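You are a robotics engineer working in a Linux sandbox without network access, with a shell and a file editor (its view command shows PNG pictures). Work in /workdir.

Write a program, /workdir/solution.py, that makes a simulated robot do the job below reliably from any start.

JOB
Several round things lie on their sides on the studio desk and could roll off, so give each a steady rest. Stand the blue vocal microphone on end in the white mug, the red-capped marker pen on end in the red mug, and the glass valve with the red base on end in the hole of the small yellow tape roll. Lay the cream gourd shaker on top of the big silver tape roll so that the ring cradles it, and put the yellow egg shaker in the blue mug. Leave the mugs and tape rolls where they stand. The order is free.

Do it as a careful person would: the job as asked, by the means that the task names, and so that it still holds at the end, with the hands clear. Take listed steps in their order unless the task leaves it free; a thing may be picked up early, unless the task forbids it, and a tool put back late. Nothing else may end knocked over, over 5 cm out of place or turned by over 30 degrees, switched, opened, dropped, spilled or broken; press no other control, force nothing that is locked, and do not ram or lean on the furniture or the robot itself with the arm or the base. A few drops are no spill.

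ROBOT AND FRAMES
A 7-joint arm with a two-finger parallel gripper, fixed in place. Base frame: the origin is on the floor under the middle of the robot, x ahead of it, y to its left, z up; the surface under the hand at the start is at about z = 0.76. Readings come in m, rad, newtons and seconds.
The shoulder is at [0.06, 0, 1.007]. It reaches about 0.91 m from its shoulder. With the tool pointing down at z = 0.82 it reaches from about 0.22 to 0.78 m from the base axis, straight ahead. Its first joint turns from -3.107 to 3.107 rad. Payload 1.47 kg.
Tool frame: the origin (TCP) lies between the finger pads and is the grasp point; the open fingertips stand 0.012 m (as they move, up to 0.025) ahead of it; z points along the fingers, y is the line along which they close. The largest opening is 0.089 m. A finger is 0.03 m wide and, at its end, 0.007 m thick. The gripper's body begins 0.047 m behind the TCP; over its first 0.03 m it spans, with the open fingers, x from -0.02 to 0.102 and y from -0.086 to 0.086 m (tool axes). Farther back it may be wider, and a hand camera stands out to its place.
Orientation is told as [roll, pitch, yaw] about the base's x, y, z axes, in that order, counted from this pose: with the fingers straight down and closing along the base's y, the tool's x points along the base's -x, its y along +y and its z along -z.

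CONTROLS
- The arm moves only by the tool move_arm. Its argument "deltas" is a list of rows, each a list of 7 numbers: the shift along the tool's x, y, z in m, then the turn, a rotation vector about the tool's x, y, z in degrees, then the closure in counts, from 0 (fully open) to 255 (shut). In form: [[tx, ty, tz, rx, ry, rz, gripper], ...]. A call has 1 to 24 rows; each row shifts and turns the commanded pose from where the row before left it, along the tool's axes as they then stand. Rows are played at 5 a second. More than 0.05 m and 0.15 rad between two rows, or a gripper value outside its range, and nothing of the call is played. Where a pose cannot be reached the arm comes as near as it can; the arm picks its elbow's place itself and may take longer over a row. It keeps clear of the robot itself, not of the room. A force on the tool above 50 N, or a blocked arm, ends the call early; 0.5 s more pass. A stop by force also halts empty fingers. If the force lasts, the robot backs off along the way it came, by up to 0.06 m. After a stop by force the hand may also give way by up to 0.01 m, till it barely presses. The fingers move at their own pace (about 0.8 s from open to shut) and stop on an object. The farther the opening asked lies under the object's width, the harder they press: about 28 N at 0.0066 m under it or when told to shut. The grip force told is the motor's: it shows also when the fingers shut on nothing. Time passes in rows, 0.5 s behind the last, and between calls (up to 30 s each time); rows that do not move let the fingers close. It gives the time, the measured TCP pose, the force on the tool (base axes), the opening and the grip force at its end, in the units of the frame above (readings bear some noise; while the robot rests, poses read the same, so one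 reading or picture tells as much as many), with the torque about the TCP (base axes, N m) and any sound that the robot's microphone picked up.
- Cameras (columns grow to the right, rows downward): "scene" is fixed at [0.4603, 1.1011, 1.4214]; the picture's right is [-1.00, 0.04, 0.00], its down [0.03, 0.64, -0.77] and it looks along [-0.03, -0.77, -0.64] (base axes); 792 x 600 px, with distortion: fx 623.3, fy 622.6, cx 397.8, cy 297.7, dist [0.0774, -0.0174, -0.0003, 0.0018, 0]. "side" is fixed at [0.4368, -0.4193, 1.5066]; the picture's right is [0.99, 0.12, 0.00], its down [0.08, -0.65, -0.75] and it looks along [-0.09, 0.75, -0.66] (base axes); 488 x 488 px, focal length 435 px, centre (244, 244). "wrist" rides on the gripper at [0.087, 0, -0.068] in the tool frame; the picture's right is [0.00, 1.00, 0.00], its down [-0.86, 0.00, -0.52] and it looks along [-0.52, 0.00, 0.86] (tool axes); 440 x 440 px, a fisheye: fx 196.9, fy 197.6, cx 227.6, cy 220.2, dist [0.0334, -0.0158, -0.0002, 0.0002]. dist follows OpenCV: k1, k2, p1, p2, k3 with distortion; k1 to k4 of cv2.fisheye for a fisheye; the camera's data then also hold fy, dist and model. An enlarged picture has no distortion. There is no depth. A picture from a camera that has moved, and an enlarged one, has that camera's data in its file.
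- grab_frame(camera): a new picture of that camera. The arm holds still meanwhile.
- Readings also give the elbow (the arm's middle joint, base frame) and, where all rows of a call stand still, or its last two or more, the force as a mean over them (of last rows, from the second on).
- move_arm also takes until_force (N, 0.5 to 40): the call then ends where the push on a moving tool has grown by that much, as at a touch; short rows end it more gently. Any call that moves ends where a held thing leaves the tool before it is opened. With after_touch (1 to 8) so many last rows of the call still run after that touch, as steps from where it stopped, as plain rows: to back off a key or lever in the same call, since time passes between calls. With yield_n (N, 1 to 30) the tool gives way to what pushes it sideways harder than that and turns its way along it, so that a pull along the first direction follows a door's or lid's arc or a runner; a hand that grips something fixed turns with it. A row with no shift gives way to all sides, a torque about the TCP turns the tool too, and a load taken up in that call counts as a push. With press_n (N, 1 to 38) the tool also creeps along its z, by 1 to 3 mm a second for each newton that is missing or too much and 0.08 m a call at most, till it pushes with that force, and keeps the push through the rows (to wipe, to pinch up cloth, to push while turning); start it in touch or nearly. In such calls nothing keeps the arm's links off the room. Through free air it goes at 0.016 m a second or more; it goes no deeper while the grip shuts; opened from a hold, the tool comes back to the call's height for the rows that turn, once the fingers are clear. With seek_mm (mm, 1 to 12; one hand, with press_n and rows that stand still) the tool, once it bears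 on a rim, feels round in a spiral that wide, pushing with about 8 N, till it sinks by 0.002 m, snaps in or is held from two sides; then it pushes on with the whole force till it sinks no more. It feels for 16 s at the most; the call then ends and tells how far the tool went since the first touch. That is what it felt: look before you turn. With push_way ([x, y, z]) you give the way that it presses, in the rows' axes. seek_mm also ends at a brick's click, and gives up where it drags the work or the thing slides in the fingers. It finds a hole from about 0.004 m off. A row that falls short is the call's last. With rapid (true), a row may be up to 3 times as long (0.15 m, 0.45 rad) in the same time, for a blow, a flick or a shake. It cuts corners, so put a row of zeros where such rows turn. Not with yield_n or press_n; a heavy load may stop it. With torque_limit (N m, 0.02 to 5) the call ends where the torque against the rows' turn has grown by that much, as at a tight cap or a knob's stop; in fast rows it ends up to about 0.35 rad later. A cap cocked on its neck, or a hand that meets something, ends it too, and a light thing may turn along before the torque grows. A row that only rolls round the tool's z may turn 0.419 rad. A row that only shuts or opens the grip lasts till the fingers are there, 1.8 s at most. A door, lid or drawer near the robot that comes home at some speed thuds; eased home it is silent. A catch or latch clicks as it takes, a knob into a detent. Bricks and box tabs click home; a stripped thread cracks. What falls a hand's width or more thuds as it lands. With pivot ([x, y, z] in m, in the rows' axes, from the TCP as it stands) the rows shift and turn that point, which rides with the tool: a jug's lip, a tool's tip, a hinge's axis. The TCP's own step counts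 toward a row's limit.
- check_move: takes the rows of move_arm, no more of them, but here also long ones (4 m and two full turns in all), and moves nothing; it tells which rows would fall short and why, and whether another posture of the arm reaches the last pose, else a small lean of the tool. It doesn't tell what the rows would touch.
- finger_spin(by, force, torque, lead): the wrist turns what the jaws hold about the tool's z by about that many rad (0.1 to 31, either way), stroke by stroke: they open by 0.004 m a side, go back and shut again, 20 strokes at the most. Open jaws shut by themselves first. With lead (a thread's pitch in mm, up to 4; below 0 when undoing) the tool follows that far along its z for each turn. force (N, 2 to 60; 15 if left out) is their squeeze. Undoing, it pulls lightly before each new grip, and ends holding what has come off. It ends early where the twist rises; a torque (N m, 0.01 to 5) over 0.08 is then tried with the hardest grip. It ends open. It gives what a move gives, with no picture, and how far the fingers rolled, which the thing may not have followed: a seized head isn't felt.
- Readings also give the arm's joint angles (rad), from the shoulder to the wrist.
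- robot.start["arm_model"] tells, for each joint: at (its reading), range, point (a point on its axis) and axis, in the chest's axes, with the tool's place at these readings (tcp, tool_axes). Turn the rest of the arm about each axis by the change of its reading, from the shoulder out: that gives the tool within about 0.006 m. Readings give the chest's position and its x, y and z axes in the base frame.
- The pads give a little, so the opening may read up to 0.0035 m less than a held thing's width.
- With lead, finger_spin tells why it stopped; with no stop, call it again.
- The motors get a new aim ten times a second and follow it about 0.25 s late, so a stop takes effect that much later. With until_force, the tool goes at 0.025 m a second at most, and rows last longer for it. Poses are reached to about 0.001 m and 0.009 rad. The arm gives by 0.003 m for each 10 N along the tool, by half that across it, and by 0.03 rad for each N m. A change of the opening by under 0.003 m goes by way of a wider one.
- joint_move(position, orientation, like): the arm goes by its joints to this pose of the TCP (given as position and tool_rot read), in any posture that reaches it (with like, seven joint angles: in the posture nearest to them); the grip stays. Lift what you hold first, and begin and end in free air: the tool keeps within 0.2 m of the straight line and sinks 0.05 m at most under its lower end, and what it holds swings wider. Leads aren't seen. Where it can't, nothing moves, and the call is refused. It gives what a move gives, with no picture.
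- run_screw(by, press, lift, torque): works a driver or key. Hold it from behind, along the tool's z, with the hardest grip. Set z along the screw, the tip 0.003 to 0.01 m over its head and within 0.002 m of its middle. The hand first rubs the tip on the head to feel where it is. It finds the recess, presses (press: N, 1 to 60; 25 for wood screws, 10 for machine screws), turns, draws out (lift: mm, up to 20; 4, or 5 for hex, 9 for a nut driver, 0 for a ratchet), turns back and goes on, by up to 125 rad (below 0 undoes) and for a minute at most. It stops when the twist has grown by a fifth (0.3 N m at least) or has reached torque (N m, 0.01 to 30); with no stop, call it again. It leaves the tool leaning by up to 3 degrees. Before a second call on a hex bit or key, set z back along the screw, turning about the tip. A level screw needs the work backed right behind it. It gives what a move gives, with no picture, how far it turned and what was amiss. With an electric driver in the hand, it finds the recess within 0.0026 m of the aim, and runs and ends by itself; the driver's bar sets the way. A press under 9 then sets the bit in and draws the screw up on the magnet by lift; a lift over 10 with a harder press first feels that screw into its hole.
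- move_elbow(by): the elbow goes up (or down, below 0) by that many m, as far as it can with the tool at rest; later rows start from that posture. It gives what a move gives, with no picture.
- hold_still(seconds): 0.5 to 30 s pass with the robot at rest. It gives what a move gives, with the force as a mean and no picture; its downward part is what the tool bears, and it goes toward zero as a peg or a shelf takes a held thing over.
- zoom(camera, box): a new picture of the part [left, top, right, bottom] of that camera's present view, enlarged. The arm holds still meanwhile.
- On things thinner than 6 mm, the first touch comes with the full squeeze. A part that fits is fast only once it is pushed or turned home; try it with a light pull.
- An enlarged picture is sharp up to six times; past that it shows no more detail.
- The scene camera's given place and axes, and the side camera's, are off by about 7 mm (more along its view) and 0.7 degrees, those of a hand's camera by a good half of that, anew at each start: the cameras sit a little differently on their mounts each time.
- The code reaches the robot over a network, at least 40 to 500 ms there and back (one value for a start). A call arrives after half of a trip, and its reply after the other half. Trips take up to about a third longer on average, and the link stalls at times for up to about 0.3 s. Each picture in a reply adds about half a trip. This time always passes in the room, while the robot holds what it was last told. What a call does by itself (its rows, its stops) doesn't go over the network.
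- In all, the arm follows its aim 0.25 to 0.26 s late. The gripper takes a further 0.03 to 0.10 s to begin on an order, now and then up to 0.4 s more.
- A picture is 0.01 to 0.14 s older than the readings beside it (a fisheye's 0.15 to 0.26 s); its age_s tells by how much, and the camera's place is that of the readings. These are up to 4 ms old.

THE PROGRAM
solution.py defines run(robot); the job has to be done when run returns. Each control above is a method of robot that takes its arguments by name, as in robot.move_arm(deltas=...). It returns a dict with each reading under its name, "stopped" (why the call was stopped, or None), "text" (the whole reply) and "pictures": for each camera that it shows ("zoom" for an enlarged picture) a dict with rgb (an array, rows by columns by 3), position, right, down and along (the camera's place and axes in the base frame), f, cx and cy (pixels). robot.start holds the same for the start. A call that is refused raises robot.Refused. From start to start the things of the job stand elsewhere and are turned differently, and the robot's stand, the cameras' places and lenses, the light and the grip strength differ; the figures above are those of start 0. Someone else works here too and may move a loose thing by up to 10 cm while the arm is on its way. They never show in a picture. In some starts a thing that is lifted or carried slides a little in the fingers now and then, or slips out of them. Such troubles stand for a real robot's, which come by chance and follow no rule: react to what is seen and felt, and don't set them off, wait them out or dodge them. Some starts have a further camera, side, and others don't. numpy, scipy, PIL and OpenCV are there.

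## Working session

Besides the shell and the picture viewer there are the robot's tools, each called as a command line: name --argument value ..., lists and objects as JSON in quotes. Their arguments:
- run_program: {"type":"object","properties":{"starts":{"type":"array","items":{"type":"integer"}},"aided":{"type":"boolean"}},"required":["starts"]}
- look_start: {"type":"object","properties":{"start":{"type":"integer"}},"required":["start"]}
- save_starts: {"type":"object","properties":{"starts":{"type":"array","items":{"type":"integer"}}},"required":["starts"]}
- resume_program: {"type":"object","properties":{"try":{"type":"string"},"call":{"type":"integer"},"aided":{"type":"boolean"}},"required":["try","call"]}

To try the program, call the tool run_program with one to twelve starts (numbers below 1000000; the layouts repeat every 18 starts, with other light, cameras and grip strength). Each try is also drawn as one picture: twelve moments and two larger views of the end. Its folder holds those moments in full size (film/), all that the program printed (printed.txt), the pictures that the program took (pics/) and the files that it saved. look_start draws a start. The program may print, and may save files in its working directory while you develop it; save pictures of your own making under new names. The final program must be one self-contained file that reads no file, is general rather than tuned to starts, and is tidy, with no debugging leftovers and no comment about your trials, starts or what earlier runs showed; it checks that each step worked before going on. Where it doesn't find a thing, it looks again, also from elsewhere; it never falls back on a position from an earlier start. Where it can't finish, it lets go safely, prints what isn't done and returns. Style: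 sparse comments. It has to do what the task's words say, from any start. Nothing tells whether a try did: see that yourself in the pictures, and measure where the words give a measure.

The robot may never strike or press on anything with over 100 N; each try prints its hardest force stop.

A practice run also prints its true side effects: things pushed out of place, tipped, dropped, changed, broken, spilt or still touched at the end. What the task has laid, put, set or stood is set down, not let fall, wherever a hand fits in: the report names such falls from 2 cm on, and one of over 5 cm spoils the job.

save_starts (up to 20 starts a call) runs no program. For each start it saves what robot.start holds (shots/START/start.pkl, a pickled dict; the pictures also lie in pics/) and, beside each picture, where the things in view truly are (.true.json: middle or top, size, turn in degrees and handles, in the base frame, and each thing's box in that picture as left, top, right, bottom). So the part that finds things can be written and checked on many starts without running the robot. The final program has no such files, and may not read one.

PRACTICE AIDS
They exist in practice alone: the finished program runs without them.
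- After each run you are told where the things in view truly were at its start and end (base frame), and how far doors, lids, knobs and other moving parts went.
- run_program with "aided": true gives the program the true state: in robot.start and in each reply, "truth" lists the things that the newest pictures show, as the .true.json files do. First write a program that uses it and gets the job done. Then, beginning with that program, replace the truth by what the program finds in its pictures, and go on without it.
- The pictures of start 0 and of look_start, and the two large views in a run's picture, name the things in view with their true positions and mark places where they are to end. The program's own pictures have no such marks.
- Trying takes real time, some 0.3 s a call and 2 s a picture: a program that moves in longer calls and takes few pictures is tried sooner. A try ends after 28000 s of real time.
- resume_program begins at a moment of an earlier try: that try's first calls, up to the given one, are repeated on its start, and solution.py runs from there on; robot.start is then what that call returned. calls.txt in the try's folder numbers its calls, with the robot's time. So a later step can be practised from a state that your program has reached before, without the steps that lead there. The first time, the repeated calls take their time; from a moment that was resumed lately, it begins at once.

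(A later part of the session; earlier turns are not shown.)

```bash
cd /workdir; cat src/c_vision.py
```

```text
# ---------------------------------------------------------------- pictures

class Lens:
    """A camera at one pose. `error` is the correction of its mount: a shift and a turn in its own axes."""

    def __init__(self, data, error):
        self.told = np.array(data["position"], float)
        self.told_axes = Rotation.from_matrix([data["right"], data["down"], data["along"]]).as_matrix()
        self.focal = np.array([data["f"], data.get("fy", data["f"])])
        self.middle = np.array([data["cx"], data["cy"]])
        self.size = np.array(data["rgb"].shape[1::-1])
        self.dist, self.model, self.error = data.get("dist"), data.get("model"), error

    @property
    def position(self):
        return self.told + self.error[:3] @ self.told_axes

    def project(self, points):
        axes = turn(self.error[3:]).T @ self.told_axes
        x, y, z = np.moveaxis((points - self.position) @ axes.T, -1, 0)
        if self.model == "fisheye":
            r = np.hypot(x, y) + 1e-12
            angle = np.arctan2(r, z)
            gain = angle * np.polyval([*self.dist[::-1], 1], np.minimum(angle, 1.5) ** 2) / r
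            x, y = x * gain, y * gain
        else:
            x, y = x / np.maximum(z, 1e-3), y / np.maximum(z, 1e-3)
            if self.dist is not None:
                k1, k2, p1, p2, k3 = self.dist
                r2 = np.minimum(x * x + y * y, 1.5)
                gain = np.polyval([k3, k2, k1, 1], r2)
                x, y = (x * gain + 2 * p1 * x * y + p2 * (r2 + 2 * x * x),
                        y * gain + 2 * p2 * x * y + p1 * (r2 + 2 * y * y))
        return np.stack([x, y], -1) * self.focal + self.middle - 0.5

    def covers(self, uv, border=2):
        inside = np.all((uv > border) & (uv < self.size - 1 - border), -1)
        if self.model == "fisheye":
            inside &= norm(uv - self.middle) < 0.47 * self.size[0]
        return inside


def colour_maps(rgb):
    """How well each pixel fits each of COLOURS."""
    hue, sat, val = cv2.split(cv2.cvtColor(rgb / 255, cv2.COLOR_RGB2HSV))
    hue = (hue + 60) % 360 - 60
    lit = ramp(val, 0.04, 0.1)
    glare = ramp(val, 0.85, 0.97)
    warm = ramp(hue, 14, 22) * ramp(hue, 75, 65)
    maps = {
        "any": np.ones_like(hue),
        "red": ramp(hue, -35, -20) * ramp(hue - 6 * glare, 21, 13) * ramp(sat + 0.15 * glare, 0.25, 0.5) * lit,
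        "blue": ramp(hue, 190, 208) * ramp(hue, 275, 245) * ramp(sat + 0.15 * glare, 0.1, 0.3) * lit,
        "yellow": warm * ramp(hue + 20 * sat, 49, 55) * ramp(sat + 0.15 * glare, 0.42, 0.6) * lit,
        "cream": np.maximum(ramp(hue, 37, 45) * ramp(hue, 110, 80) * ramp(sat, 0.03, 0.1), glare)
        * ramp(sat - 0.15 * glare, 0.5, 0.36) * ramp(val, 0.12, 0.3),
        "white": ramp(sat - 0.15 * glare, 0.3, 0.15) * ramp(val, 0.2, 0.4),
        "grey": ramp(sat, 0.38, 0.22) * lit,
        "dark": np.maximum(ramp(val, 0.55, 0.35), ramp(sat, 0.33, 0.2)) * ramp(sat * val, 0.3, 0.18),
        "card": np.maximum(warm * ramp(sat, 0.1, 0.22), ramp(val, 0.2, 0.1)),
        "wood": np.maximum(warm * ramp(sat, 0.14, 0.27) * ramp(val, 0.1, 0.22), glare * ramp(hue, 120, 80)),
    }
    cool = ramp(rgb[..., 2] / (rgb[..., 0] + 1), 0.8, 0.95) * ramp(val, 0.42, 0.3) * ramp(val, 0.06, 0.14)
    maps["navy"] = np.maximum(maps["blue"], 0.7 * cool)
    maps["pale"] = ramp(val, 0.18, 0.32) * (1 - np.maximum(maps["navy"], maps["red"]))
    return np.stack([maps[name] for name in COLOURS], -1)


class Picture(Lens):
    def __init__(self, data, error, hides):
        super().__init__(data, error)
        self.rgb = cv2.GaussianBlur(data["rgb"].astype(np.float32), (0, 0), 0.6)
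        self.maps = np.round(255 * colour_maps(self.rgb)).astype(np.uint8)
        self.hides = hides

    def colour(self, uv, which):
        u, v = np.moveaxis(np.clip(np.round(uv), 0, self.size - 1).astype(int), -1, 0)
        return self.maps[v, u, which] / 255

    def shows(self, points, uv, name=None):
        seen = self.covers(uv)
        seen[seen] = ~self.hides(self.position, points[seen], name)
        return seen


def facing_axes(centre, axis, eye):
    """The directions across the axis, toward the eye and sideways, and the eye's distance and height."""
    height = dot(eye - centre, axis)
    across = eye - centre - height[..., None] * axis + 1e-7
    toward = unit(across)
    return toward, np.cross(axis, toward), norm(across), height


def colour_score(name, centres, axes, picture, hasty=False):
    """For many poses: how well the surface has its colours, whether it is on wood, and how much of it shows."""
    shape = SHAPES[name]
    toward, side, far, height = facing_axes(centres, axes, picture.position)
    basis = np.stack([axes, toward, side], 1)
    i, s, r = shape.stations(0.014)
    angles = np.radians(np.arange(0, 360, 30) if shape.hollow else [-35, 0, 35])
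    keep = shape.colours[i] > 0
    i, s, r = (np.repeat(a[keep], len(angles)) for a in (i, s, r))
    phi = np.resize(angles, len(i))
    points = centres[:, None] + np.stack([s, r * np.cos(phi), r * np.sin(phi)], -1) @ basis
    facing = shape.normals[i, 0] * (far[:, None] * np.cos(phi) - r) + shape.normals[i, 1] * (height[:, None] - s)
    uv = picture.project(points)
    weight = ramp(facing / np.hypot(far, height)[:, None], 0.05, 0.5) * np.minimum(shape.lengths[i], 0.014)
    weight *= (shape.normals[i, 0] > -0.9) | (
        (shape.top - s) * far[:, None] < -2 * shape.bore * np.cos(phi) * (height[:, None] - shape.top))
    seen = weight * (picture.covers(uv) if hasty else picture.shows(points, uv, name))
    fits = picture.colour(uv, shape.colours[i]) * seen
    inside = np.ones(len(centres))
    for colour in np.unique(shape.colours[i]):
        part = shape.colours[i] == colour
        inside *= (fits[:, part].sum(1) + 0.002) / (seen[:, part].sum(1) + 0.003)

    if shape.hollow:
        phi = np.radians(np.arange(-100, 101, 20))
        rim = (shape.radius + 0.01) * np.stack([0 * phi, np.cos(phi), np.sin(phi)], -1)
        around = np.concatenate([rim, [[shape.top, -shape.radius - 0.01, 0]]])
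    else:
        s = np.linspace(shape.foot + 0.006, shape.top - 0.006, 7)
        r = shape.radius_at(s) + 0.008
        beyond = 0.008 + 0.5 * shape.radius
        around = np.concatenate([np.stack([s, 0 * s, r], -1), np.stack([s, 0 * s, -r], -1),
                                 [[shape.foot - beyond, 0, 0], [shape.top + beyond, 0, 0]] * 2])
    uv = picture.project(centres[:, None] + around @ basis)
    apart = 1 - 0.75 * picture.colour(uv, shape.key).mean(1)
    on_desk = ramp(picture.colour(uv, WOOD).mean(1), -0.1, 0.4)
    return inside * apart, on_desk, seen.sum(1) / (weight.sum(1) + 1e-9)


def contour(thing, eye, spacing):
    """Points on the edges that an eye sees, the edges' directions, and the colours on their inner side."""
    shape = thing.shape
    toward, side, far, height = facing_axes(thing.centre, thing.axis, eye)

    def radial(phi):
        return np.outer(np.cos(phi), toward) + np.outer(np.sin(phi), side)

    def facing(i, s, r, phi):
        return shape.normals[i, 0] * (far * np.cos(phi) - r) + shape.normals[i, 1] * (height - s) > 0

    def slope(i, phi):
        return np.outer(shape.normals[i, 0], thing.axis) - shape.normals[i, 1][:, None] * radial(phi)

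    parts = []
    i, s, r = shape.stations(spacing)
    cos = (r - shape.normals[i, 1] * (height - s) / np.maximum(shape.normals[i, 0], 1e-6)) / far
    keep = (np.abs(cos) < 0.98) & (shape.normals[i, 0] > 0.1)
    i, s, r, cos = i[keep], s[keep], r[keep], cos[keep]
    for sign in (1, -1):
        phi = sign * np.arccos(cos)
        parts.append((thing.point(s) + r[:, None] * radial(phi), slope(i, phi), -radial(phi), shape.colours[i]))
    for k in range(0 if shape.hollow else 1, len(shape.s) - 1):
        s, r = shape.s[k], shape.r[k]
        phi = np.linspace(0, 2 * np.pi, int(2 * np.pi * r / spacing) + 6, endpoint=False)
        above = facing(k, s, r, phi)
        below = facing(k - 1, s, r, phi) & (k > 0)
        keep = (above | below) if shape.colours[k] != shape.colours[k - 1] else (above != below)
        upper = above & (~below | (shape.colours[k - 1] == 0))
        phi, i, sign = phi[keep], np.where(upper, k, k - 1)[keep], np.where(upper, 1, -1)[keep]
        parts.append((thing.point(s) + r * radial(phi), radial(phi + np.pi / 2),
                      sign[:, None] * slope(i, phi), shape.colours[i]))
    columns = [np.concatenate(column) for column in zip(*parts)]
    if shape.hollow:
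        return columns
    rays = columns[0][:, None] + np.geomspace(0.004, 0.12, 12)[:, None] * unit(eye - columns[0])[:, None]
    s = dot(rays - thing.centre, thing.axis)
    clear = np.all(norm(rays - thing.point(s)) > shape.opaque_at(s) - 0.001, 1)
    return [column[clear] for column in columns]


@dataclass
class Edges:
    points: np.ndarray
    normals: np.ndarray   # how a shift of the point moves its edge, per m
    offsets: np.ndarray   # where the edge was found, in m
    strength: np.ndarray
    pixel: float


def find_edges(thing, picture, reach):
    """Searches across each expected edge, up to `reach` m, for the real one."""
    pixel = norm(thing.centre - picture.position) / picture.focal[0]
    points, tangents, inward, colours = contour(thing, picture.position, max(0.002, 2 * pixel))
    uv = picture.project(points)
    seen = picture.shows(points, uv, thing.name)
    if seen.sum() < 8:
        return None
    points, tangents, inward, colours, uv = (a[seen] for a in (points, tangents, inward, colours, uv))
    jacobian = (picture.project(points[:, None] + 1e-4 * np.eye(3)) - uv[:, None]) / 1e-4
    along = unit(np.einsum("ni,nij->nj", tangents, jacobian))
    out = along[:, ::-1] * [1, -1]
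    out *= np.where(dot(np.einsum("ni,nij->nj", inward, jacobian), out) > 0, -1, 1)[:, None]
    normals = np.einsum("nij,nj->ni", jacobian, out)
    scale = norm(normals)
    width = np.maximum(reach * scale, 1.5)
    steps = np.arange(-int(width.max()) - 4, int(width.max()) + 5)
    line = uv[:, None] + steps[:, None] * out[:, None]
    profile = sum(cv2.remap(picture.rgb, (line + k * along[:, None]).astype(np.float32), None, cv2.INTER_LINEAR,
                            borderMode=cv2.BORDER_REPLICATE) for k in (-1.5, 0, 1.5)) / 3
    change = np.roll(profile, -1, 1) - np.roll(profile, 1, 1)
    mean = (np.roll(profile, -2, 1) + np.roll(profile, 2, 1)) / 2 + 20
    shade = dot(change, unit(mean))
    # A change of tint counts for more than one of brightness, which may be only a shadow.
    response = np.sqrt(0.25 * shade ** 2 + 4 * np.maximum(norm(change) ** 2 - shade ** 2, 0)) / norm(mean)
    peak = (response >= np.roll(response, 1, 1)) & (response > np.roll(response, -1, 1))
    inner = picture.colour(line - 2.5 * out[:, None], colours[:, None])
    strength = response / (response + 0.06) * (0.4 + 0.6 * inner) * peak * (np.abs(steps) <= width[:, None] + 0.5)
    best = np.argmax(strength * (1 - 0.5 * np.minimum(np.abs(steps) / width[:, None], 1)), 1)
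    best = np.clip(best, 1, len(steps) - 2)
    rows = np.arange(len(points))
    a, b, c = (response[rows, best + k] for k in (-1, 0, 1))
    offsets = steps[best] + np.clip(0.5 * (c - a) / np.maximum(2 * b - a - c, 1e-9), -0.5, 0.5)
    return Edges(points, normals / scale[:, None], offsets / scale, strength[rows, best], pixel)


def robust_solve(rows, offsets, strength, noise, spread, reach, shift=0.0):
    """Least squares that discounts stray edges; the unknowns have a prior of `spread` around -shift."""
    x = np.zeros(rows.shape[1])
    for scale in (1.0, 0.6, 0.35, 0.25):
        tolerance = np.maximum(scale * reach, noise)
        weight = strength ** 2 / (1 + ((offsets - rows @ x) / tolerance) ** 2) ** 2 / (3 * tolerance) ** 2
        x = np.linalg.solve((rows.T * weight) @ rows + np.diag(spread ** -2.0),
                            rows.T @ (weight * offsets) - shift / spread ** 2)
    return x


def edge_noise(edges):
    return np.full(len(edges.points), 0.0003 + 0.5 * edges.pixel)


ON_DESK = (np.eye(3), np.array([0.03, 0.03, 1e-5, 1e-5, 1e-5, 0.5]))


def fit(thing, pictures, reach, freedom=ON_DESK):
    """Moves a thing's outline onto the edges in the pictures. `freedom`: axes, and spreads along and about them."""
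    basis, spread = freedom
    shift = np.zeros(6)
    for span in np.geomspace(reach, 0.0012, 6):
        found = [e for e in (find_edges(thing, picture, span) for picture in pictures) if e]
        if not found:
            break
        points, normals, offsets, strength = (np.concatenate([getattr(e, field) for e in found])
                                              for field in ("points", "normals", "offsets", "strength"))
        rows = np.hstack([normals @ basis, np.cross(points - thing.centre, normals) @ basis])
        noise = np.concatenate([edge_noise(e) for e in found])
        step = robust_solve(rows, offsets, strength, noise, spread, span, shift)
        shift += step
        thing = replace(thing, centre=thing.centre + basis @ step[:3], axis=turn(basis @ step[3:]) @ thing.axis)
    return replace(thing, score=match(thing, pictures))


def best_views(scores, seen):
    """The mean score of the two best views, in rows; glare or shade may spoil the others."""
    order = np.argsort(-scores, 0)
    scores, seen = np.take_along_axis(scores, order, 0), np.take_along_axis(seen, order, 0)
    weight = seen * (0.1 + np.clip((2 - np.cumsum(seen, 0)) / (seen + 1e-9) + 1, 0, 1))
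    return np.sum(weight * scores, 0) / np.maximum(weight.sum(0), min(0.4 * len(seen), 2))


def match(thing, pictures):
    """From 0 to 1: how well the pictures show this thing at this pose."""
    slack = 0.0014 if thing.name == "gourd" else 0.0005
    scores, seen = np.zeros((2, len(pictures)))
    for k, picture in enumerate(pictures):
        colour, _, share = colour_score(thing.name, thing.centre[None], thing.axis[None], picture)
        edges = share[0] > 0.15 and find_edges(thing, picture, slack + 0.001)
        if edges:
            near = np.exp(-0.5 * (edges.offsets / (slack + 0.6 * edges.pixel)) ** 2)
            scores[k], seen[k] = np.mean(near * ramp(edges.strength, 0.15, 0.55)) * colour[0] ** 0.35, share[0]
    return float(0.6 * best_views(scores, seen) + 0.4 * np.max(scores * ramp(seen, 0.1, 0.6), initial=0))


def strongest(points, scores, count, apart):
    """Indices of the best points that lie apart from each other."""
    scores, chosen = scores.copy(), []
    while len(chosen) < count and scores.size and scores.max() > 0:
        chosen.append(np.argmax(scores))
        scores[norm(points - points[chosen[-1]]) < apart] = 0
    return chosen


def grid(low, high, step):
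    return np.stack(np.meshgrid(*(np.arange(a, b, step) for a, b in zip(low, high)), indexing="ij"), -1)


def best_poses(name, centres, axes, pictures, freedom, count):
    """Fits the most promising of many poses to the pictures, best first."""
    def promise(rows, hasty):
        colour, on_desk, seen = np.transpose([colour_score(name, centres[rows], axes[rows], picture, hasty)
                                              for picture in pictures], (1, 0, 2))
        return best_views(colour * (on_desk if freedom is ON_DESK else 1), seen)

    rows, places = np.arange(len(centres)), np.hstack([centres, 0.025 * axes])
    size = min(SHAPES[name].radius, 0.02)
    if len(rows) > 600:
        scores = np.concatenate([promise(part, True) for part in np.array_split(rows, len(rows) // 3000 + 1)])
        rows = np.array(strongest(places, scores, 400, 0.4 * size), int)
    picks = strongest(places[rows], promise(rows, False), count, size) if len(rows) else []
    found, reach = [], max(0.008, 0.35 * SHAPES[name].radius)
    for k in rows[picks]:
        found.append(fit(Thing(name, centres[k], axes[k]), pictures, reach, freedom))
        if len(found) > 1 and max(thing.score for thing in found) > 0.5:
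            break
    found.sort(key=lambda thing: -thing.score)
    again = [fit(thing, pictures, reach, freedom) for thing in found[:2] if 0.15 < found[0].score < 0.5]
    return sorted(found + again, key=lambda thing: -thing.score)


def search(name, pictures, middle, span, free=None):
    """Where this thing may rest on the desk, best first. `free` tells which points it can take up."""
    shape = SHAPES[name]
    xy = grid(middle[:2] - span, middle[:2] + span, 0.007 if shape.radius > 0.03 else 0.005).reshape(-1, 2)
    xy = xy[(norm(xy - middle[:2]) < span) & (norm(xy) > 0.15) & (norm(xy) < 1.05)]
    i, s, _ = shape.stations(0.002)
    key = np.median(s[shape.colours[i] == shape.key])
    cells, _ = shape.lying(xy, np.zeros(len(xy)))
    votes, views = np.zeros((2, len(xy)))
    for picture in pictures:
        points = cells
        if shape.hollow:
            out = 0.0 if shape.key == COLOURS.index("grey") else shape.radius - 0.006
            points = cells + key * UP + out * unit(level(picture.position - cells))
        uv = picture.project(points)
        views += picture.covers(uv)
        votes += picture.covers(uv) * picture.colour(uv, shape.key) * near_desk(picture, uv)
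    use = np.flatnonzero(votes > 0.28 * np.maximum(views, 1))
    yaws = np.radians([0] if shape.hollow else np.arange(0, 180 if name == "gourd" else 360,
                                                         20 if shape.radius > 0.021 > shape.top / 4 else 10))
    use = use[np.argsort(-votes[use])[:30000 // len(yaws)]]
    centres, axes = shape.lying(np.repeat(xy[use], len(yaws), 0), np.tile(yaws, len(use)))
    if not shape.hollow:
        centres = centres - key * level(axes)
    keep = free(centres) if free else slice(None)
    return best_poses(name, centres[keep], axes[keep], pictures, ON_DESK, int(3 + 12 * span))


def near_desk(picture, uv):
    size = int(0.1 * picture.focal[0] / max(picture.position[2] - DESK, 0.1)) | 1
    u, v = np.clip(np.round(uv), 0, picture.size - 1).astype(int).T
    return cv2.blur(picture.maps[..., WOOD], (size, size))[v, u] > 25


def calibrate(sightings, spreads, loose=0.03):
    """Corrects the cameras' mounts so that all pictures agree on where the rings stand.

    `sightings` pairs pictures with the rings as they appear in them; `spreads` lists (error, its spread).
    """
    rings = {ring.name: ring for _, ring in sightings}
    column = {name: 2 * k for k, name in enumerate(rings)}
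    column.update({id(error): 2 * len(rings) + 6 * k for k, (error, _) in enumerate(spreads)})
    spread = np.concatenate([np.full(2 * len(rings), loose)] + [s for _, s in spreads])
    for reach in (0.04, 0.008, 0.003, 0.0015, 0.0012):
        parts = []
        for picture, ring in sightings:
            seen = ring if reach > 0.01 else rings[ring.name]
            edges = find_edges(seen, picture, min(reach, 0.003))
            if not edges:
                continue
            rows = np.zeros((len(edges.points), len(spread)))
            k, c = column[ring.name], column[id(picture.error)]
            rows[:, k:k + 2] = edges.normals[:, :2]
            rows[:, c:c + 3] = -edges.normals @ picture.told_axes.T
            rows[:, c + 3:c + 6] = -np.cross(edges.points - picture.position, edges.normals) @ picture.told_axes.T
            parts.append((rows, edges.offsets + edges.normals @ (seen.centre - rings[ring.name].centre),
                          edges.strength, edge_noise(edges)))
        shift = np.concatenate([np.zeros(2 * len(rings))] + [error for error, _ in spreads])
        step = robust_solve(*map(np.concatenate, zip(*parts)), spread, reach, shift)
        for name, ring in rings.items():
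            rings[name] = replace(ring, centre=ring.centre + [*step[column[name]:column[name] + 2], 0])
        for error, _ in spreads:
            error += step[column[id(error)]:column[id(error)] + 6]
    return rings
```

```bash
cd /workdir; cat src/d_room.py src/e_body.py
```

```text
# ---------------------------------------------------------------- the desk and what stands on it

# The gooseneck lamp and the end of the desk that it is clamped to, measured from the foot of its neck.
LAMP_FOOT = np.array([[0.042, -0.018], [0.042, 0.02], [-0.03, 0.02], [-0.03, -0.018]])
DESK_END = np.array([[0.74, 0.112], [0.042, 0.112], [-0.024, -0.019], [-0.075, -0.144], [-0.2, -0.52],
                     [0.74, -0.52]])
LAMP_NECK = np.array([[0.03, 0, 0.015], [0, 0, 0.02], [0.011, -0.003, 0.16], [0.034, -0.01, 0.23],
                      [0.075, -0.022, 0.305], [0.115, -0.033, 0.335], [0.15, -0.043, 0.32], [0.151, -0.043, 0.29]])
LAMP_SPOT = np.array([0.2, -0.06, 0.0])
CELL = 0.005
MAP_LOW, MAP_HIGH = np.array([-0.4, -1.0]), np.array([1.3, 1.2])
CLUTTER_HEIGHT = 0.055


def wood_map(pictures):
    """The desk's plane from above: 1 where the pictures show wood, -1 where not, 0 where they don't tell."""
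    xy = grid(MAP_LOW, MAP_HIGH, CELL)
    points = np.concatenate([xy, np.full(xy.shape[:2] + (1,), DESK)], -1)
    total, count = np.zeros(xy.shape[:2]), np.zeros(xy.shape[:2])
    for picture in pictures:
        uv = picture.project(points)
        seen = picture.shows(points, uv)
        brightest = cv2.remap(picture.rgb.min(-1), uv.astype(np.float32), None, cv2.INTER_LINEAR)
        weight = seen * ramp(brightest, 225, 190)
        total += weight * (2 * picture.colour(uv, WOOD) - 1)
        count += weight
    return (total / np.maximum(count, 0.5)).astype(np.float32)


def find_lamp(wood):
    """The place and the axes of the gooseneck lamp, or None."""
    def best_fit(stride, yaws):
        cell, chart = stride * CELL, cv2.blur(wood, (stride, stride))[::stride, ::stride]
        half = int(0.9 / cell)
        offsets = cell * grid([-half] * 2, [half + 1] * 2, 1)
        fits = []
        for yaw in yaws:
            axes = turn(yaw * UP)[:2, :2]
            top, foot = (cv2.fillPoly(np.zeros(offsets.shape[:2], np.float32), [np.round(
                16 * (outline @ axes.T / cell + half))[:, ::-1].astype(np.int32)], 1, shift=4)
                for outline in (DESK_END, LAMP_FOOT))
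            edge, beyond = (cv2.blur(top, (int(size / cell) | 1,) * 2) for size in (0.07, 0.4))
            pattern = (top - edge - 0.3 * beyond * (1 - top)) * (offsets @ axes[:, 1] > -0.35) * (1 - foot)
            pattern -= 0.8 * foot * top
            scores = cv2.filter2D(chart, -1, pattern / np.abs(pattern).sum(), borderType=cv2.BORDER_CONSTANT)
            place = MAP_LOW + cell * np.array(np.unravel_index(np.argmax(scores), scores.shape))
            fits.append((scores.max(), yaw, *place))
        return max(fits)

    _, yaw, _, _ = best_fit(3, np.radians(np.arange(0, 360, 3)))
    score, yaw, x, y = best_fit(1, yaw + np.radians(np.arange(-3, 3.1, 0.75)))
    return (np.array([x, y, DESK]), turn(yaw * UP)) if score > 0.35 else None


def find_handle(mug, pictures):
    """The direction in which a mug's handle points."""
    ways = heading(np.radians(np.arange(0, 360, 5)))
    curve = np.array([[0.052, 0.078], [0.064, 0.073], [0.072, 0.058], [0.07, 0.042], [0.06, 0.028]])
    points = mug.centre + curve[:, :1] * ways[:, None] + curve[:, 1:] * UP
    colour = COLOURS.index(mug.name.split()[0])
    scores = np.zeros(len(ways))
    for picture in pictures:
        uv = picture.project(points)
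        scores += np.mean((picture.colour(uv, colour) - 0.3) * picture.shows(points, uv), 1)
    return ways[np.argmax(scores - (np.roll(scores, 5) + np.roll(scores, -5)) / 2)]


def segment_distance(points, a, b):
    t = np.clip(dot(points - a, b - a) / dot(b - a, b - a), 0, 1)
    return norm(points - a - t[..., None] * (b - a))


def box_distance(across, along):
    return np.hypot(np.maximum(across, 0), np.maximum(along, 0)) + np.minimum(np.maximum(across, along), 0)


def thing_distance(points, thing):
    shape = thing.shape
    s = dot(points - thing.centre, thing.axis)
    r = norm(points - thing.point(s))
    along = np.maximum(shape.foot - s, s - shape.top)
    if shape.hollow:
        return box_distance(np.maximum(shape.bore - r, r - shape.radius), along)
    return box_distance(r - shape.radius_at(np.clip(s, shape.foot + 0.001, shape.top - 0.001)), along)


class Room:
    """What is known of the desk top."""

    def __init__(self):
        self.things, self.handles = {}, {}
        self.lamp = self.clutter = self.inland = None

    def map_clutter(self, wood):
        """Notes the desk's extent, and whatever else than the job's things covers it."""
        def disc(size):
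            return cv2.getStructuringElement(cv2.MORPH_ELLIPSE, (size, size))

        solid = cv2.morphologyEx((wood > 0.2).astype(np.uint8), cv2.MORPH_OPEN, disc(7))
        outlines, _ = cv2.findContours(solid, cv2.RETR_EXTERNAL, cv2.CHAIN_APPROX_SIMPLE)
        top = cv2.fillPoly(np.zeros_like(solid), [cv2.convexHull(max(outlines, key=cv2.contourArea))], 1)
        covered = (wood < -0.4) & (cv2.erode(top, disc(5)) > 0)
        xy = grid(MAP_LOW, MAP_HIGH, CELL)
        for thing in self.things.values():
            shape = thing.shape
            points = np.concatenate([xy, np.full(xy.shape[:2] + (1,), thing.centre[2])], -1)
            covered &= (norm(points - thing.centre) > shape.radius + 0.012 if shape.hollow
                        else thing_distance(points, thing) > 0.008)
        covered = cv2.morphologyEx(covered.astype(np.uint8), cv2.MORPH_CLOSE, disc(3))
        covered = cv2.morphologyEx(covered, cv2.MORPH_OPEN, disc(7))
        self.clutter = CELL * (cv2.distanceTransform(1 - covered, cv2.DIST_L2, 5) - 0.5)
        self.inland = CELL * cv2.distanceTransform(top, cv2.DIST_L2, 5)

    @staticmethod
    def look_up(chart, points):
        i, j = np.moveaxis(np.clip(np.round((points[..., :2] - MAP_LOW) / CELL), 0,
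                                   np.array(chart.shape) - 1).astype(int), -1, 0)
        return chart[i, j]

    def distance(self, points, skip=()):
        """From each point to the nearest obstacle, other than the desk top and the things named in `skip`."""
        gaps = [box_distance(norm(level(points) - SHOULDER) - 0.09, points[..., 2] - 1.07)]
        for name, thing in self.things.items():
            if name in skip:
                continue
            gaps.append(thing_distance(points, thing))
            if name in self.handles:
                grip = thing.centre + 0.056 * self.handles[name]
                gaps.append(segment_distance(points, grip + 0.035 * UP, grip + 0.065 * UP) - 0.021)
        if self.clutter is not None:
            gaps.append(box_distance(self.look_up(self.clutter, points), points[..., 2] - DESK - CLUTTER_HEIGHT))
        if self.lamp is not None:
            local = (points - self.lamp[0]) @ self.lamp[1]
            gaps += [segment_distance(local, a, b) - 0.018 - 0.025 * b[2] for a, b in zip(LAMP_NECK, LAMP_NECK[1:])]
            gaps.append(local @ [0.93, -0.37, 0] + 0.13)   # the loudspeaker stands behind the desk
        return np.min(gaps, 0)

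    def hides(self, eye, points, name):
        """Which of the points lie behind other things than the named one."""
        hidden = np.zeros(len(points), bool)
        ray = points - eye
        for thing in self.things.values():
            shape = thing.shape
            if thing.name == name:
                continue
            if shape.hollow:
                start = level(eye - thing.centre)
                a, b = dot(level(ray), ray) + 1e-12, ray @ start
                root = b * b - a * (start @ start - shape.radius ** 2)
                for t in ((-b - np.sqrt(np.abs(root))) / a, (-b + np.sqrt(np.abs(root))) / a):
                    hidden |= (root > 0) & (t > 0) & (t < 1) & (eye[2] + t * ray[:, 2] < DESK + shape.top)
            else:
                radius = shape.radius_at(0.0)
                hidden |= rod_hides(thing.point(shape.foot + radius), thing.point(shape.top - radius), radius, eye, ray)
        return hidden


def rod_hides(a, b, radius, eye, ray):
    """Which of the rays from the eye pass through a rod with round ends."""
    across = (b - a) - (ray @ (b - a) / dot(ray, ray))[:, None] * ray
    nearest = a - eye + np.clip(across @ (eye - a) / (dot(across, across) + 1e-12), 0, 1)[:, None] * (b - a)
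    t = dot(nearest, ray) / dot(ray, ray)
    return (t > 0) & (t < 1) & (norm(nearest - t[:, None] * ray) < radius)


# ---------------------------------------------------------------- the robot's body

WIDEST = 0.0887
PAD_HALF, PAD_LENGTH = 0.015, 0.038
CAMERA = np.array([0.087, 0.0, -0.068])
HAND_BALLS = np.array(
    [[0, y, -0.067, 0.02] for y in (-0.03, 0, 0.03)] + [[0, y, -0.095, 0.027] for y in (-0.024, 0.024)]
    + [[0, y, -0.13, 0.036] for y in (-0.014, 0.014)] + [[0, 0, z, 0.041] for z in (-0.17, -0.21, -0.25)]
    + [[-0.039, 0, z, 0.021] for z in (-0.092, -0.108)] + [[0, -0.042, -0.162, 0.015]]
    + [[0.06, 0, -0.105, 0.012], [0.09, 0, -0.078, 0.022]])
# Along the forearm from the wrist, along the wrist's hinge, and radius.
FOREARM_BALLS = np.array([[0, 0.022, 0.043], [0, -0.046, 0.043], [-0.055, -0.062, 0.031], [-0.1, -0.048, 0.031],
                          [-0.145, -0.008, 0.047], [-0.19, 0, 0.046], [-0.24, 0, 0.046], [-0.29, 0, 0.05]])


def fingertip(width):
    """How far the fingertips stand ahead of the TCP at this opening."""
    return np.sqrt(0.055 ** 2 - (width / 2 - 0.009) ** 2) - 0.03


def finger_balls(width):
    one = np.array([[x, 0.0038, -d, 0.0038] for x in (-0.0122, 0, 0.0122) for d in (0.0038, 0.014, 0.025, 0.036)]
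                   + [[0, 0.0075, -d, 0.007] for d in (0.015, 0.027, 0.038)]
                   + [[0, 0.009, -0.046, 0.009], [0, 0.019, -0.056, 0.01], [0, 0.031, -0.072, 0.011]])
    one += [0, width / 2, fingertip(width), 0]
    return np.vstack([one, one * [1, -1, 1, 1]])


def thing_balls(thing):
    shape = thing.shape
    inset = min(shape.radius, 0.012)
    s = np.linspace(shape.foot + inset, shape.top - inset, 10)
    return np.column_stack([thing.point(s), shape.radius_at(s)])


def hand_hides(p, R, width, eye, points):
    """Which of the points the hand covers for this eye."""
    tip, y = fingertip(width), width / 2
    boxes = [((-0.021, -0.052, -0.1), (0.021, 0.052, -0.045)), ((-0.057, -0.052, -0.3), (0.04, 0.052, -0.08))]
    for side in (1, -1):
        boxes += [((-0.017, side * y, tip - 0.05), (0.017, side * (y + 0.016), tip + 0.001)),
                  ((-0.014, side * (y - 0.003), tip - 0.09), (0.014, side * (y + 0.042), tip - 0.04))]
    eye, points = (eye - p) @ R, (points - p) @ R
    if norm(eye) > 0.2:
        boxes.append(((0.04, -0.015, -0.12), (0.11, 0.015, -0.06)))
    hidden = np.zeros(len(points), bool)
    for box in np.array(boxes):
        t = (box[:, None] - eye) / (points - eye + 1e-12)
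        first, last = t.min(0).max(-1), t.max(0).min(-1)
        hidden |= (first < last) & (first > 0) & (first < 1)
    return hidden


class Chain:
    """The arm's kinematics, for many postures at once."""

    def __init__(self, start):
        model, chest = start["arm_model"], np.array(start["chest position"])
        self.at, self.axes = np.array(model["at"]), unit(model["axis"])
        self.low, self.high = np.array(model["range"]).T + [[0.08], [-0.08]]
        self.low[3] = 0.6   # short of a straight elbow
        self.points, self.tcp = model["point"] + chest, model["tcp"] + chest
        self.tool = Rotation.from_matrix(np.transpose(model["tool_axes"])).as_matrix()
        self.skews = np.cross(np.eye(3), self.axes[:, None])

    def forward(self, q):
        """The TCP, the tool's axes, and a point and the axis of each joint."""
        R, shift = np.tile(np.eye(3), (len(q), 1, 1)), 0
        points, axes = np.empty((2, len(q), 7, 3))
        for i, (angle, skew) in enumerate(zip((q - self.at).T[..., None, None], self.skews)):
            points[:, i], axes[:, i] = R @ self.points[i] + shift, R @ self.axes[i]
            R = R @ (np.eye(3) + np.sin(angle) * skew + (1 - np.cos(angle)) * (skew @ skew))
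            shift = points[:, i] - R @ self.points[i]
        return R @ self.tcp + shift, R @ self.tool, points, axes

    def inverse(self, p, R, near=None):
        """Postures with the elbow up that reach the poses, and which of them do."""
        if near is None:
            wrist = p - 0.25 * R[:, :, 2]
            q = np.tile([0, 0.2, 0, 1.6, 0, 1.3, 0.0], (len(p), 1))
            q[:, 0] = np.arctan2(wrist[:, 1], wrist[:, 0] - 0.06)
            seeded = self.forward(q)[1]
            q[:, 6] = np.arctan2(dot(R[:, :, 0], seeded[:, :, 1]) - dot(R[:, :, 1], seeded[:, :, 0]),
                                 dot(R[:, :, 0], seeded[:, :, 0]) + dot(R[:, :, 1], seeded[:, :, 1]))
        else:
            q = np.array(near)
        for _ in range(30 if near is None else 10):
            tcp, tool, points, axes = self.forward(q)
            miss = np.hstack([p - tcp, 0.3 * Rotation.from_matrix(R @ tool.swapaxes(1, 2)).as_rotvec()])
            columns = np.concatenate([np.cross(axes, tcp[:, None] - points), 0.3 * axes], 2)
            rows = columns.swapaxes(1, 2)
            drift = (-0.15 * q * np.eye(7)[2] * (near is None))[..., None]
            step = (drift + columns @ np.linalg.solve(rows @ columns + 2e-4 * np.eye(6),
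                                                      miss[..., None] - rows @ drift))[..., 0]
            q = q + step / np.maximum(1, np.abs(step).max(1, keepdims=True) / 0.3)
            q[:, :6] = np.clip(q[:, :6], self.low[:6], self.high[:6])
        if near is None:
            q[:, 6] = (q[:, 6] + np.pi) % (2 * np.pi) - np.pi
        return q, (norm(miss) < 0.002) & (q[:, 6] > self.low[6]) & (q[:, 6] < self.high[6]) & (q[:, 5] < 2.65)

    @staticmethod
    def strain(q):
        """A cost for postures that leave the arm little freedom."""
        return (2 * ramp(q[:, 3], 1.0, 0.6) ** 2 + ramp(q[:, 3], 2.7, 3.1) + 2 * ramp(np.abs(q[:, 6]), 2.5, 3.0)
                + ramp(q[:, 5], 0.45, 0.0) + ramp(q[:, 5], 2.3, 2.7) + ramp(np.abs(q[:, 4]), 1.6, 2.6)
                + ramp(np.abs(q[:, 2]), 0.3, 1.3))

    def balls(self, q, riding):
        """Centres and radii of balls that fill the forearm and the wrist, followed by those riding on the tool."""
        tcp, tool, points, axes = self.forward(q)
        wrist = points[:, 5, None]
        forearm = wrist + FOREARM_BALLS[:, :2] @ axes[:, 4:6]
        cover = (wrist + tcp[:, None] - [[0.26], [0.2]] * tool[:, None, :, 2]) / 2 + 0.012 * axes[:, 5, None]
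        centres = np.concatenate([forearm, cover, points[:, 3, None],
                                  tcp[:, None] + riding[:, :3] @ tool.swapaxes(1, 2)], 1)
        return centres, np.concatenate([FOREARM_BALLS[:, 2], [0.043, 0.04, 0.06], riding[:, 3]])
```

```bash
cd /workdir; cat src/f_plan.py src/g_arm.py src/h_eyes.py
```

```text
# ---------------------------------------------------------------- planning

@dataclass
class Task:
    target: str
    grips: dict       # places along the thing to take it by, with their costs
    pitches: dict     # leans of the hand toward the thing's nearer end, in degrees, with their costs
    depth: float      # how far the fingers reach past its axis
    contact: float    # the least length of contact with a pad
    floor: float      # the height of its middle when it rests in the target
    stands: bool


TASKS = {
    "egg": Task("blue mug", {-0.004: 0}, {0: 0, 15: 1, -15: 1, 30: 2, -30: 2}, 0.008, 0.02, 0.096, False),
    "gourd": Task("silver roll", {0.001: 0, -0.001: 0, 0.015: 0.6, -0.015: 0.6, 0.028: 1.5, -0.028: 1.5},
                  {0: 0, 10: 0.2, 20: 0.5, 30: 1, 40: 1.7, 50: 2.5, 60: 3.3}, 0.015, 0.022, 0.08, False),
    "pen": Task("red mug", {0.046: 0, 0.053: 0.5, -0.046: 2, -0.053: 2.5, 0.0: 5},
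                {30: 0, 40: 0, 20: 0.3, 50: 0.6, 10: 1, 0: 2}, 0.007, 0.011, 0.075, True),
    "microphone": Task("white mug", {0.022: 0, 0.01: 0.5},
                       {30: 0, 20: 0.1, 40: 0.2, 10: 0.5, 0: 1, -10: 2, -20: 3, -30: 4}, 0.017, 0.022, 0.113, True),
    "valve": Task("yellow roll", {0.018: 0, 0.008: 0.5, 0.0: 2},
                  {40: 0, 30: 0.3, 50: 0.4, 20: 1, 10: 2, 0: 3, -20: 4}, 0.0135, 0.02, 0.048, True),
}
STANDOFF = 0.07
REGRASP_COST = 4


@dataclass
class Move:
    """A tool pose that is reached from `outer` and left toward `away` in straight lines."""
    cost: float
    p: np.ndarray
    R: np.ndarray
    outer: np.ndarray
    away: np.ndarray
    q: np.ndarray       # the posture at `outer`
    width: float        # the opening of the empty fingers


def combinations(*choices):
    return [a.ravel() for a in np.meshgrid(*choices, indexing="ij")]


def carrying(held, axes, sides):
    """Tool axes that give the held thing these axes, and turn its upper side these ways."""
    return tool_axes(axes, sides) @ tool_axes(held.axis, np.asarray(held.side)).T


class Planner:
    def __init__(self, chain, room):
        self.chain, self.room = chain, room
        self.random = np.random.default_rng(0)

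    def clearance(self, q, width, held=None, skip=(), low=False):
        """The least gap around arm, hand and held thing. With `low` the latter two may come down to the desk."""
        soft = finger_balls(width) if held is None else np.vstack([finger_balls(width), thing_balls(held)])
        centres, radii = self.chain.balls(q, np.vstack([HAND_BALLS, soft]))
        height = centres[..., 2] - DESK
        if low:
            height[:, -len(soft):] = 1
        return (np.minimum(self.room.distance(centres, skip), height) - radii).min(1)

    def moves(self, cost, p, R, outer, legs, skip):
        """Keeps the poses that can be reached and left. `legs` lists (shift, opening, held thing) from each pose."""
        q, ok = self.chain.inverse(p, R)
        index = np.flatnonzero(ok)
        q, gap, ends = q[index], np.ones(len(index)), []
        cost = cost[index] + self.chain.strain(q)
        for shift, width, held in legs:
            if not len(index):
                return []
            end, ok = self.chain.inverse(p[index] + shift[index], R[index], q)
            for t in (0, 0.12, 0.3, 0.6, 1):
                gap = np.minimum(gap, self.clearance(q + t * (end - q), width, held, skip, low=True))
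            cost = cost + 0.5 * self.chain.strain(end) + 2 * ramp(np.abs(end - q).max(1), 0.6, 1.2)
            ok &= gap > -0.004
            index, q, gap, cost, ends = index[ok], q[ok], gap[ok], cost[ok], [e[ok] for e in ends + [end]]
        cost = cost + np.interp(gap, [-0.004, 0.003, 0.012, 0.03], [9, 2.5, 0.5, 0])
        return [Move(cost[k], p[i], R[i], p[i] + outer[i], p[i] + legs[-1][0][i], ends[0][k], legs[-1][1])
                for k, i in enumerate(index)]

    def grasps(self, thing, place, pitch, flip):
        """Ways to take a thing that all hold it alike, best first."""
        task, shape, u = TASKS[thing.name], thing.shape, thing.axis
        upright = abs(u[2]) > 0.6
        rolls = np.arange(0, 360, 20) if upright else np.array([0, 8, -8, 16, -16, 24, -24, 32, -32])
        roll, spare = combinations(np.radians(rolls), [0.024, 0.012])
        above = turn(roll[:, None] * u) @ tool_axes(u, UP + [1e-6, 0, 0])[:, 0]
        sin, cos = np.sin(pitch), np.cos(pitch)
        R = tool_axes(-cos * above - sin * u, flip * (cos * u - sin * above))
        grip, width = thing.point(place), 2 * shape.radius_at(place)
        opening = np.minimum(width + spare, WIDEST)
        dip = np.maximum(*(np.abs(R[:, 2, 1]) * (w / 2 + 0.007) + fingertip(w) - fingertip(width)
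                           for w in (width, opening)))
        room_below = (grip[2] - DESK - 0.002 - dip) / np.maximum(above[:, 2], 0.3)
        depth = np.minimum(task.depth + (0 if task.stands else PAD_HALF * abs(sin)), room_below)
        x = np.linspace(-PAD_HALF, PAD_HALF, 31)
        behind = (depth[:, None] + sin * x - PAD_HALF * abs(sin)) / cos
        touch = (behind > 0.0015) & (behind < PAD_LENGTH)
        count = np.maximum(touch.sum(1), 1)
        p = (grip - (flip * dot(touch, x) / count)[:, None] * R[:, :, 0]
             - (fingertip(width) - dot(touch, behind) / count)[:, None] * R[:, :, 2])
        if (thing_distance(HAND_BALLS[:, :3], thing.in_tool(p[0], R[0])) - HAND_BALLS[:, 3]).min() < 0.003:
            return []
        firm = ((count - 1) * 0.001 / cos >= task.contact) & (depth > 0.5 * task.depth)
        cost = 0.7 * (spare < 0.02) + 2 * (1 - depth / depth.max()) + (0 if upright else 2 * np.abs(roll))
        found = []
        for w in np.unique(opening[firm]):
            use = firm & (opening == w)
            back = -STANDOFF * R[use, :, 2]
            lift = 0.03 * UP + (0 if upright else 0.2) * level(back)
            legs = [(back, w, None), (lift, width, None)]
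            found += [replace(move, width=w) for move in
                      self.moves(cost[use], p[use], R[use], back, legs, [thing.name])]
        return sorted(found, key=lambda move: move.cost)

    def placings(self, held, width):
        """Ways to bring a held thing to rest in its target."""
        task, shape = TASKS[held.name], held.shape
        target = self.room.things[task.target]
        yaws = np.radians(np.arange(0, 360, 12))
        held = top_up(held)
        if task.stands:
            yaw, lean = combinations(yaws, np.radians([0, 8, 16] if "mug" in task.target else [0]))
            axes = unit(UP + np.tan(lean)[:, None] * heading(yaw))
            R = carrying(replace(held, side=UP), axes, heading(yaw))
            centres = target.centre + task.floor * UP + (task.floor - 0.052) * level(axes)
            cost = 8 * lean
            rise = (target.shape.top + 0.02 - task.floor - rest_foot(held)) * axes
        elif held.name == "gourd":
            yaw, roll = combinations(yaws, np.radians([0, 45, -45]))   # it has eight flat sides
            R = turn(roll[:, None] * heading(yaw)) @ carrying(held, heading(yaw), UP)
            centres, cost = target.centre + task.floor * UP, 2 * np.abs(roll)
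            rise = np.tile(0.035 * UP, (len(R), 1))
        else:
            yaw, lean = combinations(yaws, np.radians([0, 5, -5, 10, -10, 14, -14, 18, -18, 22, -22, 26, -26,
                                                       30, -30, 35, -35]))
            R = tool_axes(np.tan(lean)[:, None] * heading(yaw) - UP, heading(yaw))
            centres, cost = target.centre + (task.floor + 0.012 * np.abs(lean))[:, None] * UP, 5 * np.abs(lean)
            rise = np.tile(0.05 * UP, (len(R), 1))
        p = centres - R @ held.centre
        opening = min(WIDEST, width + 0.005 if held.name == "egg" else 2 * shape.radius + 0.02)
        skip = [held.name] + ([task.target] if held.name == "egg" else [])
        away = rise if held.name == "egg" else -STANDOFF * R[:, :, 2]
        return self.moves(cost, p, R, rise, [(rise, width, None), (away, opening, None)], skip)

    def layings(self, held, width):
        """Ways to lay a held thing on a free part of the desk, with its top toward the robot."""
        xy = grid(MAP_LOW, MAP_HIGH, 0.03).reshape(-1, 2)
        xy = xy[np.abs(norm(xy - SHOULDER[:2]) - 0.54) < 0.13]
        k, swing = combinations(range(len(xy)), np.radians([0, 30, -30, 55, -55]))
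        centres, axes = held.shape.lying(xy[k], np.arctan2(-xy[k, 1], SHOULDER[0] - xy[k, 0]) + swing)
        points = centres[:, None] + np.linspace(held.shape.foot, held.shape.top, 7)[:, None] * axes[:, None]
        gap = np.minimum(self.room.distance(points, [held.name]),
                         self.room.look_up(self.room.inland, points) - 0.03).min(1) - held.shape.radius
        cost = np.abs(swing) + 3 * ramp(gap, 0.05, 0.01) + 5 * ramp(norm(xy[k] - SHOULDER[:2]), 0.55, 0.75)
        if self.room.lamp is not None:   # its light washes the colours out
            cost += ramp(norm(level(centres - self.room.lamp[0] - self.room.lamp[1] @ LAMP_SPOT)), 0.16, 0.1)
        use = np.argsort(np.where(gap > 0.01, cost, np.inf))[:min(200, np.sum(gap > 0.01))]
        if not len(use):
            return []
        R = carrying(held, axes[use], UP)
        rise = np.tile(0.05 * UP, (len(use), 1))
        legs = [(rise, width, None), (-STANDOFF * R[:, :, 2], min(WIDEST, width + 0.02), None)]
        return self.moves(cost[use], centres[use] - R @ held.centre, R, rise, legs, [held.name])

    def lookouts(self, point, distance, width, name=None):
        """Poses from which the wrist camera sees a point from above: their costs, postures and tool axes."""
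        outward = np.arctan2(point[1], point[0] - SHOULDER[0])
        yaw, sight, lean, side = combinations(np.radians(np.arange(-150, 151, 30)), np.radians([0, 22]),
                                              np.radians([0, 15, 30, 45]), np.radians([0, 50, -50]))
        ray = unit(np.tan(lean)[:, None] * heading(outward + side) - UP)
        R = tool_axes(ray, heading(outward + yaw)) @ turn(sight[:, None] * [0, 1, 0])
        q, ok = self.chain.inverse(point - distance * ray - R @ CAMERA, R)
        ok &= (self.clearance(q, width) > 0.035) & ((lean > 0) | (side == 0))
        ok[ok] = [not self.room.hides(point - distance * way, point[None], name)[0] for way in ray[ok]]
        return (3 * lean + self.chain.strain(q))[ok], q[ok], R[ok]

    def plans(self, thing, regrasp, limit):
        """Grasps that lead on, best first: the cost of all, the grasp, and whether it serves for the target."""
        task, found = TASKS[thing.name], []
        sequels = [(self.placings, 0)] + [(self.layings, REGRASP_COST)] * regrasp
        for base, place, pitch, flip in sorted(
                (a + b, place, np.radians(pitch if place >= 0 else -pitch), flip)
                for place, a in task.grips.items() for pitch, b in task.pitches.items() for flip in (1, -1)):
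            bound = min([limit] + [plan[0] + 0.3 for plan in found])
            if base > bound:
                break
            group = self.grasps(thing, place, pitch, flip)[:3]
            for destinations, extra in sequels:
                if group and base + extra + group[0].cost < bound:
                    ends = destinations(thing.in_tool(group[0].p, group[0].R), 2 * thing.shape.radius_at(place))
                    for grasp in group if ends else []:
                        # The grip never comes out just as planned, so more than one end should be open.
                        costs = sorted(end.cost + travel(grasp.q, end.q) for end in ends)
                        onward = np.mean((costs + [costs[0] + 6] * 2)[:3])
                        found.append((base + grasp.cost + extra + onward, grasp, not extra))
        return sorted((plan for plan in found if plan[0] < limit), key=lambda plan: plan[0])

    def escape(self, q, gaps):
        """Small steps that lead from a posture out into the open."""
        steps = [q]
        while len(steps) < 9 and gaps(steps[-1][None])[0] < 0.045:
            shifts = unit(self.random.normal(0, 1, (150, 7)) * [0.6, 0.6, 0.1, 1, 1, 1, 0.5])
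            tries = np.clip(steps[-1] + 0.08 * shifts, self.chain.low, self.chain.high)
            steps.append(tries[np.argmax(gaps(tries) + gaps((tries + steps[-1]) / 2))])
        return steps

    def route(self, start, goal, width, held=None):
        """Postures that lead from one posture to another clear of everything, or None."""
        def gaps(q):
            return self.clearance(q, width, held, [held.name] if held else [])

        ends = np.array([start, goal])
        end_gaps = gaps(ends)

        def passable(a, b):
            q = np.linspace(a, b, int(np.abs(b - a).max() / 0.03) + 3)
            tcp = self.chain.forward(q)[0]
            need = np.minimum(0.025, (end_gaps - 0.003 + 0.035 * norm(q[:, None] - ends)).min(1))
            return (segment_distance(tcp, tcp[0], tcp[-1] + 1e-6).max() < 0.12
                    and tcp[:, 2].min() > min(tcp[0, 2], tcp[-1, 2]) - 0.03 and np.all(gaps(q) > need))

        if passable(start, goal):
            return [goal]
        for scatter in (0.04, 0.1, 0.18):
            way_out, way_in = self.escape(start, gaps), self.escape(goal, gaps)
            between = np.linspace(way_out[-1], way_in[-1], 5)[self.random.integers(5, size=90)]
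            p, R = self.chain.forward(between)[:2]
            p += self.random.normal(0, scatter, p.shape) * [1, 1, 0]
            p[:, 2] += self.random.uniform(0, 0.05 + 1.6 * scatter, len(p))
            q, ok = self.chain.inverse(p, R, between)
            nodes = np.vstack([ends, *way_out[1:], *way_in[1:], q[ok & (gaps(q) > 0.03)]])
            tcp = self.chain.forward(nodes)[0]
            lengths = travel(nodes[:, None], nodes) + norm(tcp[:, None] - tcp) + 0.05
            checked = set()
            for _ in range(300):
                reach, before = dijkstra(lengths, indices=1, return_predecessors=True)
                if np.isinf(reach[0]):
                    break
                path = [0]
                while path[-1] != 1:
                    path.append(before[path[-1]])
                for a, b in zip(path, path[1:]):
                    if (a, b) not in checked and not passable(nodes[a], nodes[b]):
                        lengths[a, b] = lengths[b, a] = np.inf
                        break
                    checked.add((a, b))
                else:
                    return list(nodes[path[1:]])
        return None


def top_up(held):
    """The held thing with its axis toward the end that will be on top: the pen may stand on either."""
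    return replace(held, axis=-held.axis) if held.name == "pen" and held.centre @ held.axis > 0 else held


def rest_foot(thing):
    """How far its lowest point lies along the axis; the valve's pins stand out from its outline."""
    return -0.048 if thing.name == "valve" else thing.shape.foot


def travel(a, b):
    return 0.15 * norm((a - b) * [1.5, 1.5, 1, 1, 1, 1, 0.7])


# ---------------------------------------------------------------- moving

class Arm:
    def __init__(self, robot):
        self.robot, self.chain, self.closure = robot, Chain(robot.start), 0
        self.note(robot.start)

    def note(self, reply):
        self.p = np.array(reply["position"])
        self.R = Rotation.from_euler("xyz", reply["tool_rot"]).as_matrix() @ TOOL_DOWN
        self.q, self.width = np.array(reply["joint angles"]), reply["grip_width"]

    def order(self, control, **arguments):
        try:
            reply = control(**arguments)
        except self.robot.Refused as refusal:
            return str(refusal)
        self.note(reply)
        return reply["stopped"]

    def line(self, p, R=None, step=0.03, **options):
        """Moves in a straight line; tells why, if it stopped early."""
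        shift, twist = p - self.p, Rotation.from_matrix(np.eye(3) if R is None else R @ self.R.T).as_rotvec()
        count = int(max(norm(shift) / step, norm(twist) / max(3.5 * step, 0.02))) + 1
        poses = [(self.p + t * shift, turn(t * twist) @ self.R) for t in np.arange(1, count + 1) / count]
        for first in range(0, count, 24):
            part = poses[first:first + 24]
            rows = [[*((p1 - p0) @ R0).tolist(), *Rotation.from_matrix(R0.T @ R1).as_rotvec(degrees=True).tolist(),
                     self.closure] for (p0, R0), (p1, R1) in zip([(self.p, self.R)] + part, part)]
            stopped = self.order(self.robot.move_arm, deltas=rows, **options)
            if stopped or norm(self.p - part[-1][0]) > 0.012:
                return stopped or "fell short"
        return None

    def settle(self, p, R):
        """Goes to a pose nearby, and then takes out what the arm fell short by."""
        for _ in range(3):
            stopped = self.line(p, R, step=0.015)
            if stopped or (norm(p - self.p) < 0.001 and np.abs(R - self.R).max() < 0.008):
                return stopped
        return None

    def jump(self, goal):
        """Lets the arm go to a posture by its joints."""
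        p, R = (a[0] for a in self.chain.forward(goal[None])[:2])
        angles = Rotation.from_matrix(R @ TOOL_DOWN).as_euler("xyz")
        return self.order(self.robot.joint_move, position=p.tolist(), orientation=angles.tolist(), like=goal.tolist())

    def feel_in(self, way):
        """Feels round in a small spiral until the held thing sinks into its hole."""
        self.order(self.robot.move_arm, deltas=[[0, 0, 0, 0, 0, 0, self.closure]] * 2, press_n=3, seek_mm=5,
                   push_way=(way @ self.R).tolist())

    def fingers(self, width):
        self.closure = int(np.clip((WIDEST - width) / 0.000348, 0, 255))
        self.order(self.robot.move_arm, deltas=[[0, 0, 0, 0, 0, 0, self.closure]])

    def rest(self, seconds=0.5):
        self.order(self.robot.hold_still, seconds=seconds)


# ---------------------------------------------------------------- looking

class Eyes:
    def __init__(self, arm, room):
        self.arm, self.room = arm, room
        shown = arm.robot.start["pictures"]
        self.errors = {camera: np.zeros(6) for camera in shown}
        self.fixed = [camera for camera in shown if camera != "wrist"]
        self.latest = {camera: self.develop(camera, data) for camera, data in shown.items()}

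    def develop(self, camera, data):
        p, R, width = self.arm.p, self.arm.R, self.arm.width
        joints = self.arm.chain.forward(self.arm.q[None])[2][0]
        links = [joints[1], joints[3], joints[5], p - 0.2 * R[:, 2]] if camera != "wrist" else []

        def hides(eye, points, name):
            hidden = hand_hides(p, R, width, eye, points) | self.room.hides(eye, points, name)
            for a, b in zip(links, links[1:]):
                hidden |= rod_hides(a, b, 0.06, eye, points - eye)
            return hidden

        return Picture(data, self.errors[camera], hides)

    def frame(self, camera):
        if camera == "wrist":
            self.arm.rest()   # its pictures lag behind
        self.latest[camera] = self.develop(camera, self.arm.robot.grab_frame(camera=camera)["pictures"][camera])
        return self.latest[camera]

    def close_ups(self, cameras, point, radius):
        """Enlarged pictures of the space around a point; the wrist camera must not have moved since its frame."""
        pictures = []
        for camera in cameras:
            lens = self.latest[camera]
            uv = lens.project(point)
            half = np.clip(lens.focal[0] * radius / norm(point - lens.position), lens.size[0] / 12, lens.size[1] / 3)
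            if lens.covers(uv):
                uv = np.clip(uv, half, lens.size - half)
                try:
                    reply = self.arm.robot.zoom(camera=camera, box=[*(uv - half).tolist(), *(uv + half).tolist()])
                except self.arm.robot.Refused:
                    continue
                pictures.append(self.develop(camera, reply["pictures"]["zoom"]))
        return pictures
```

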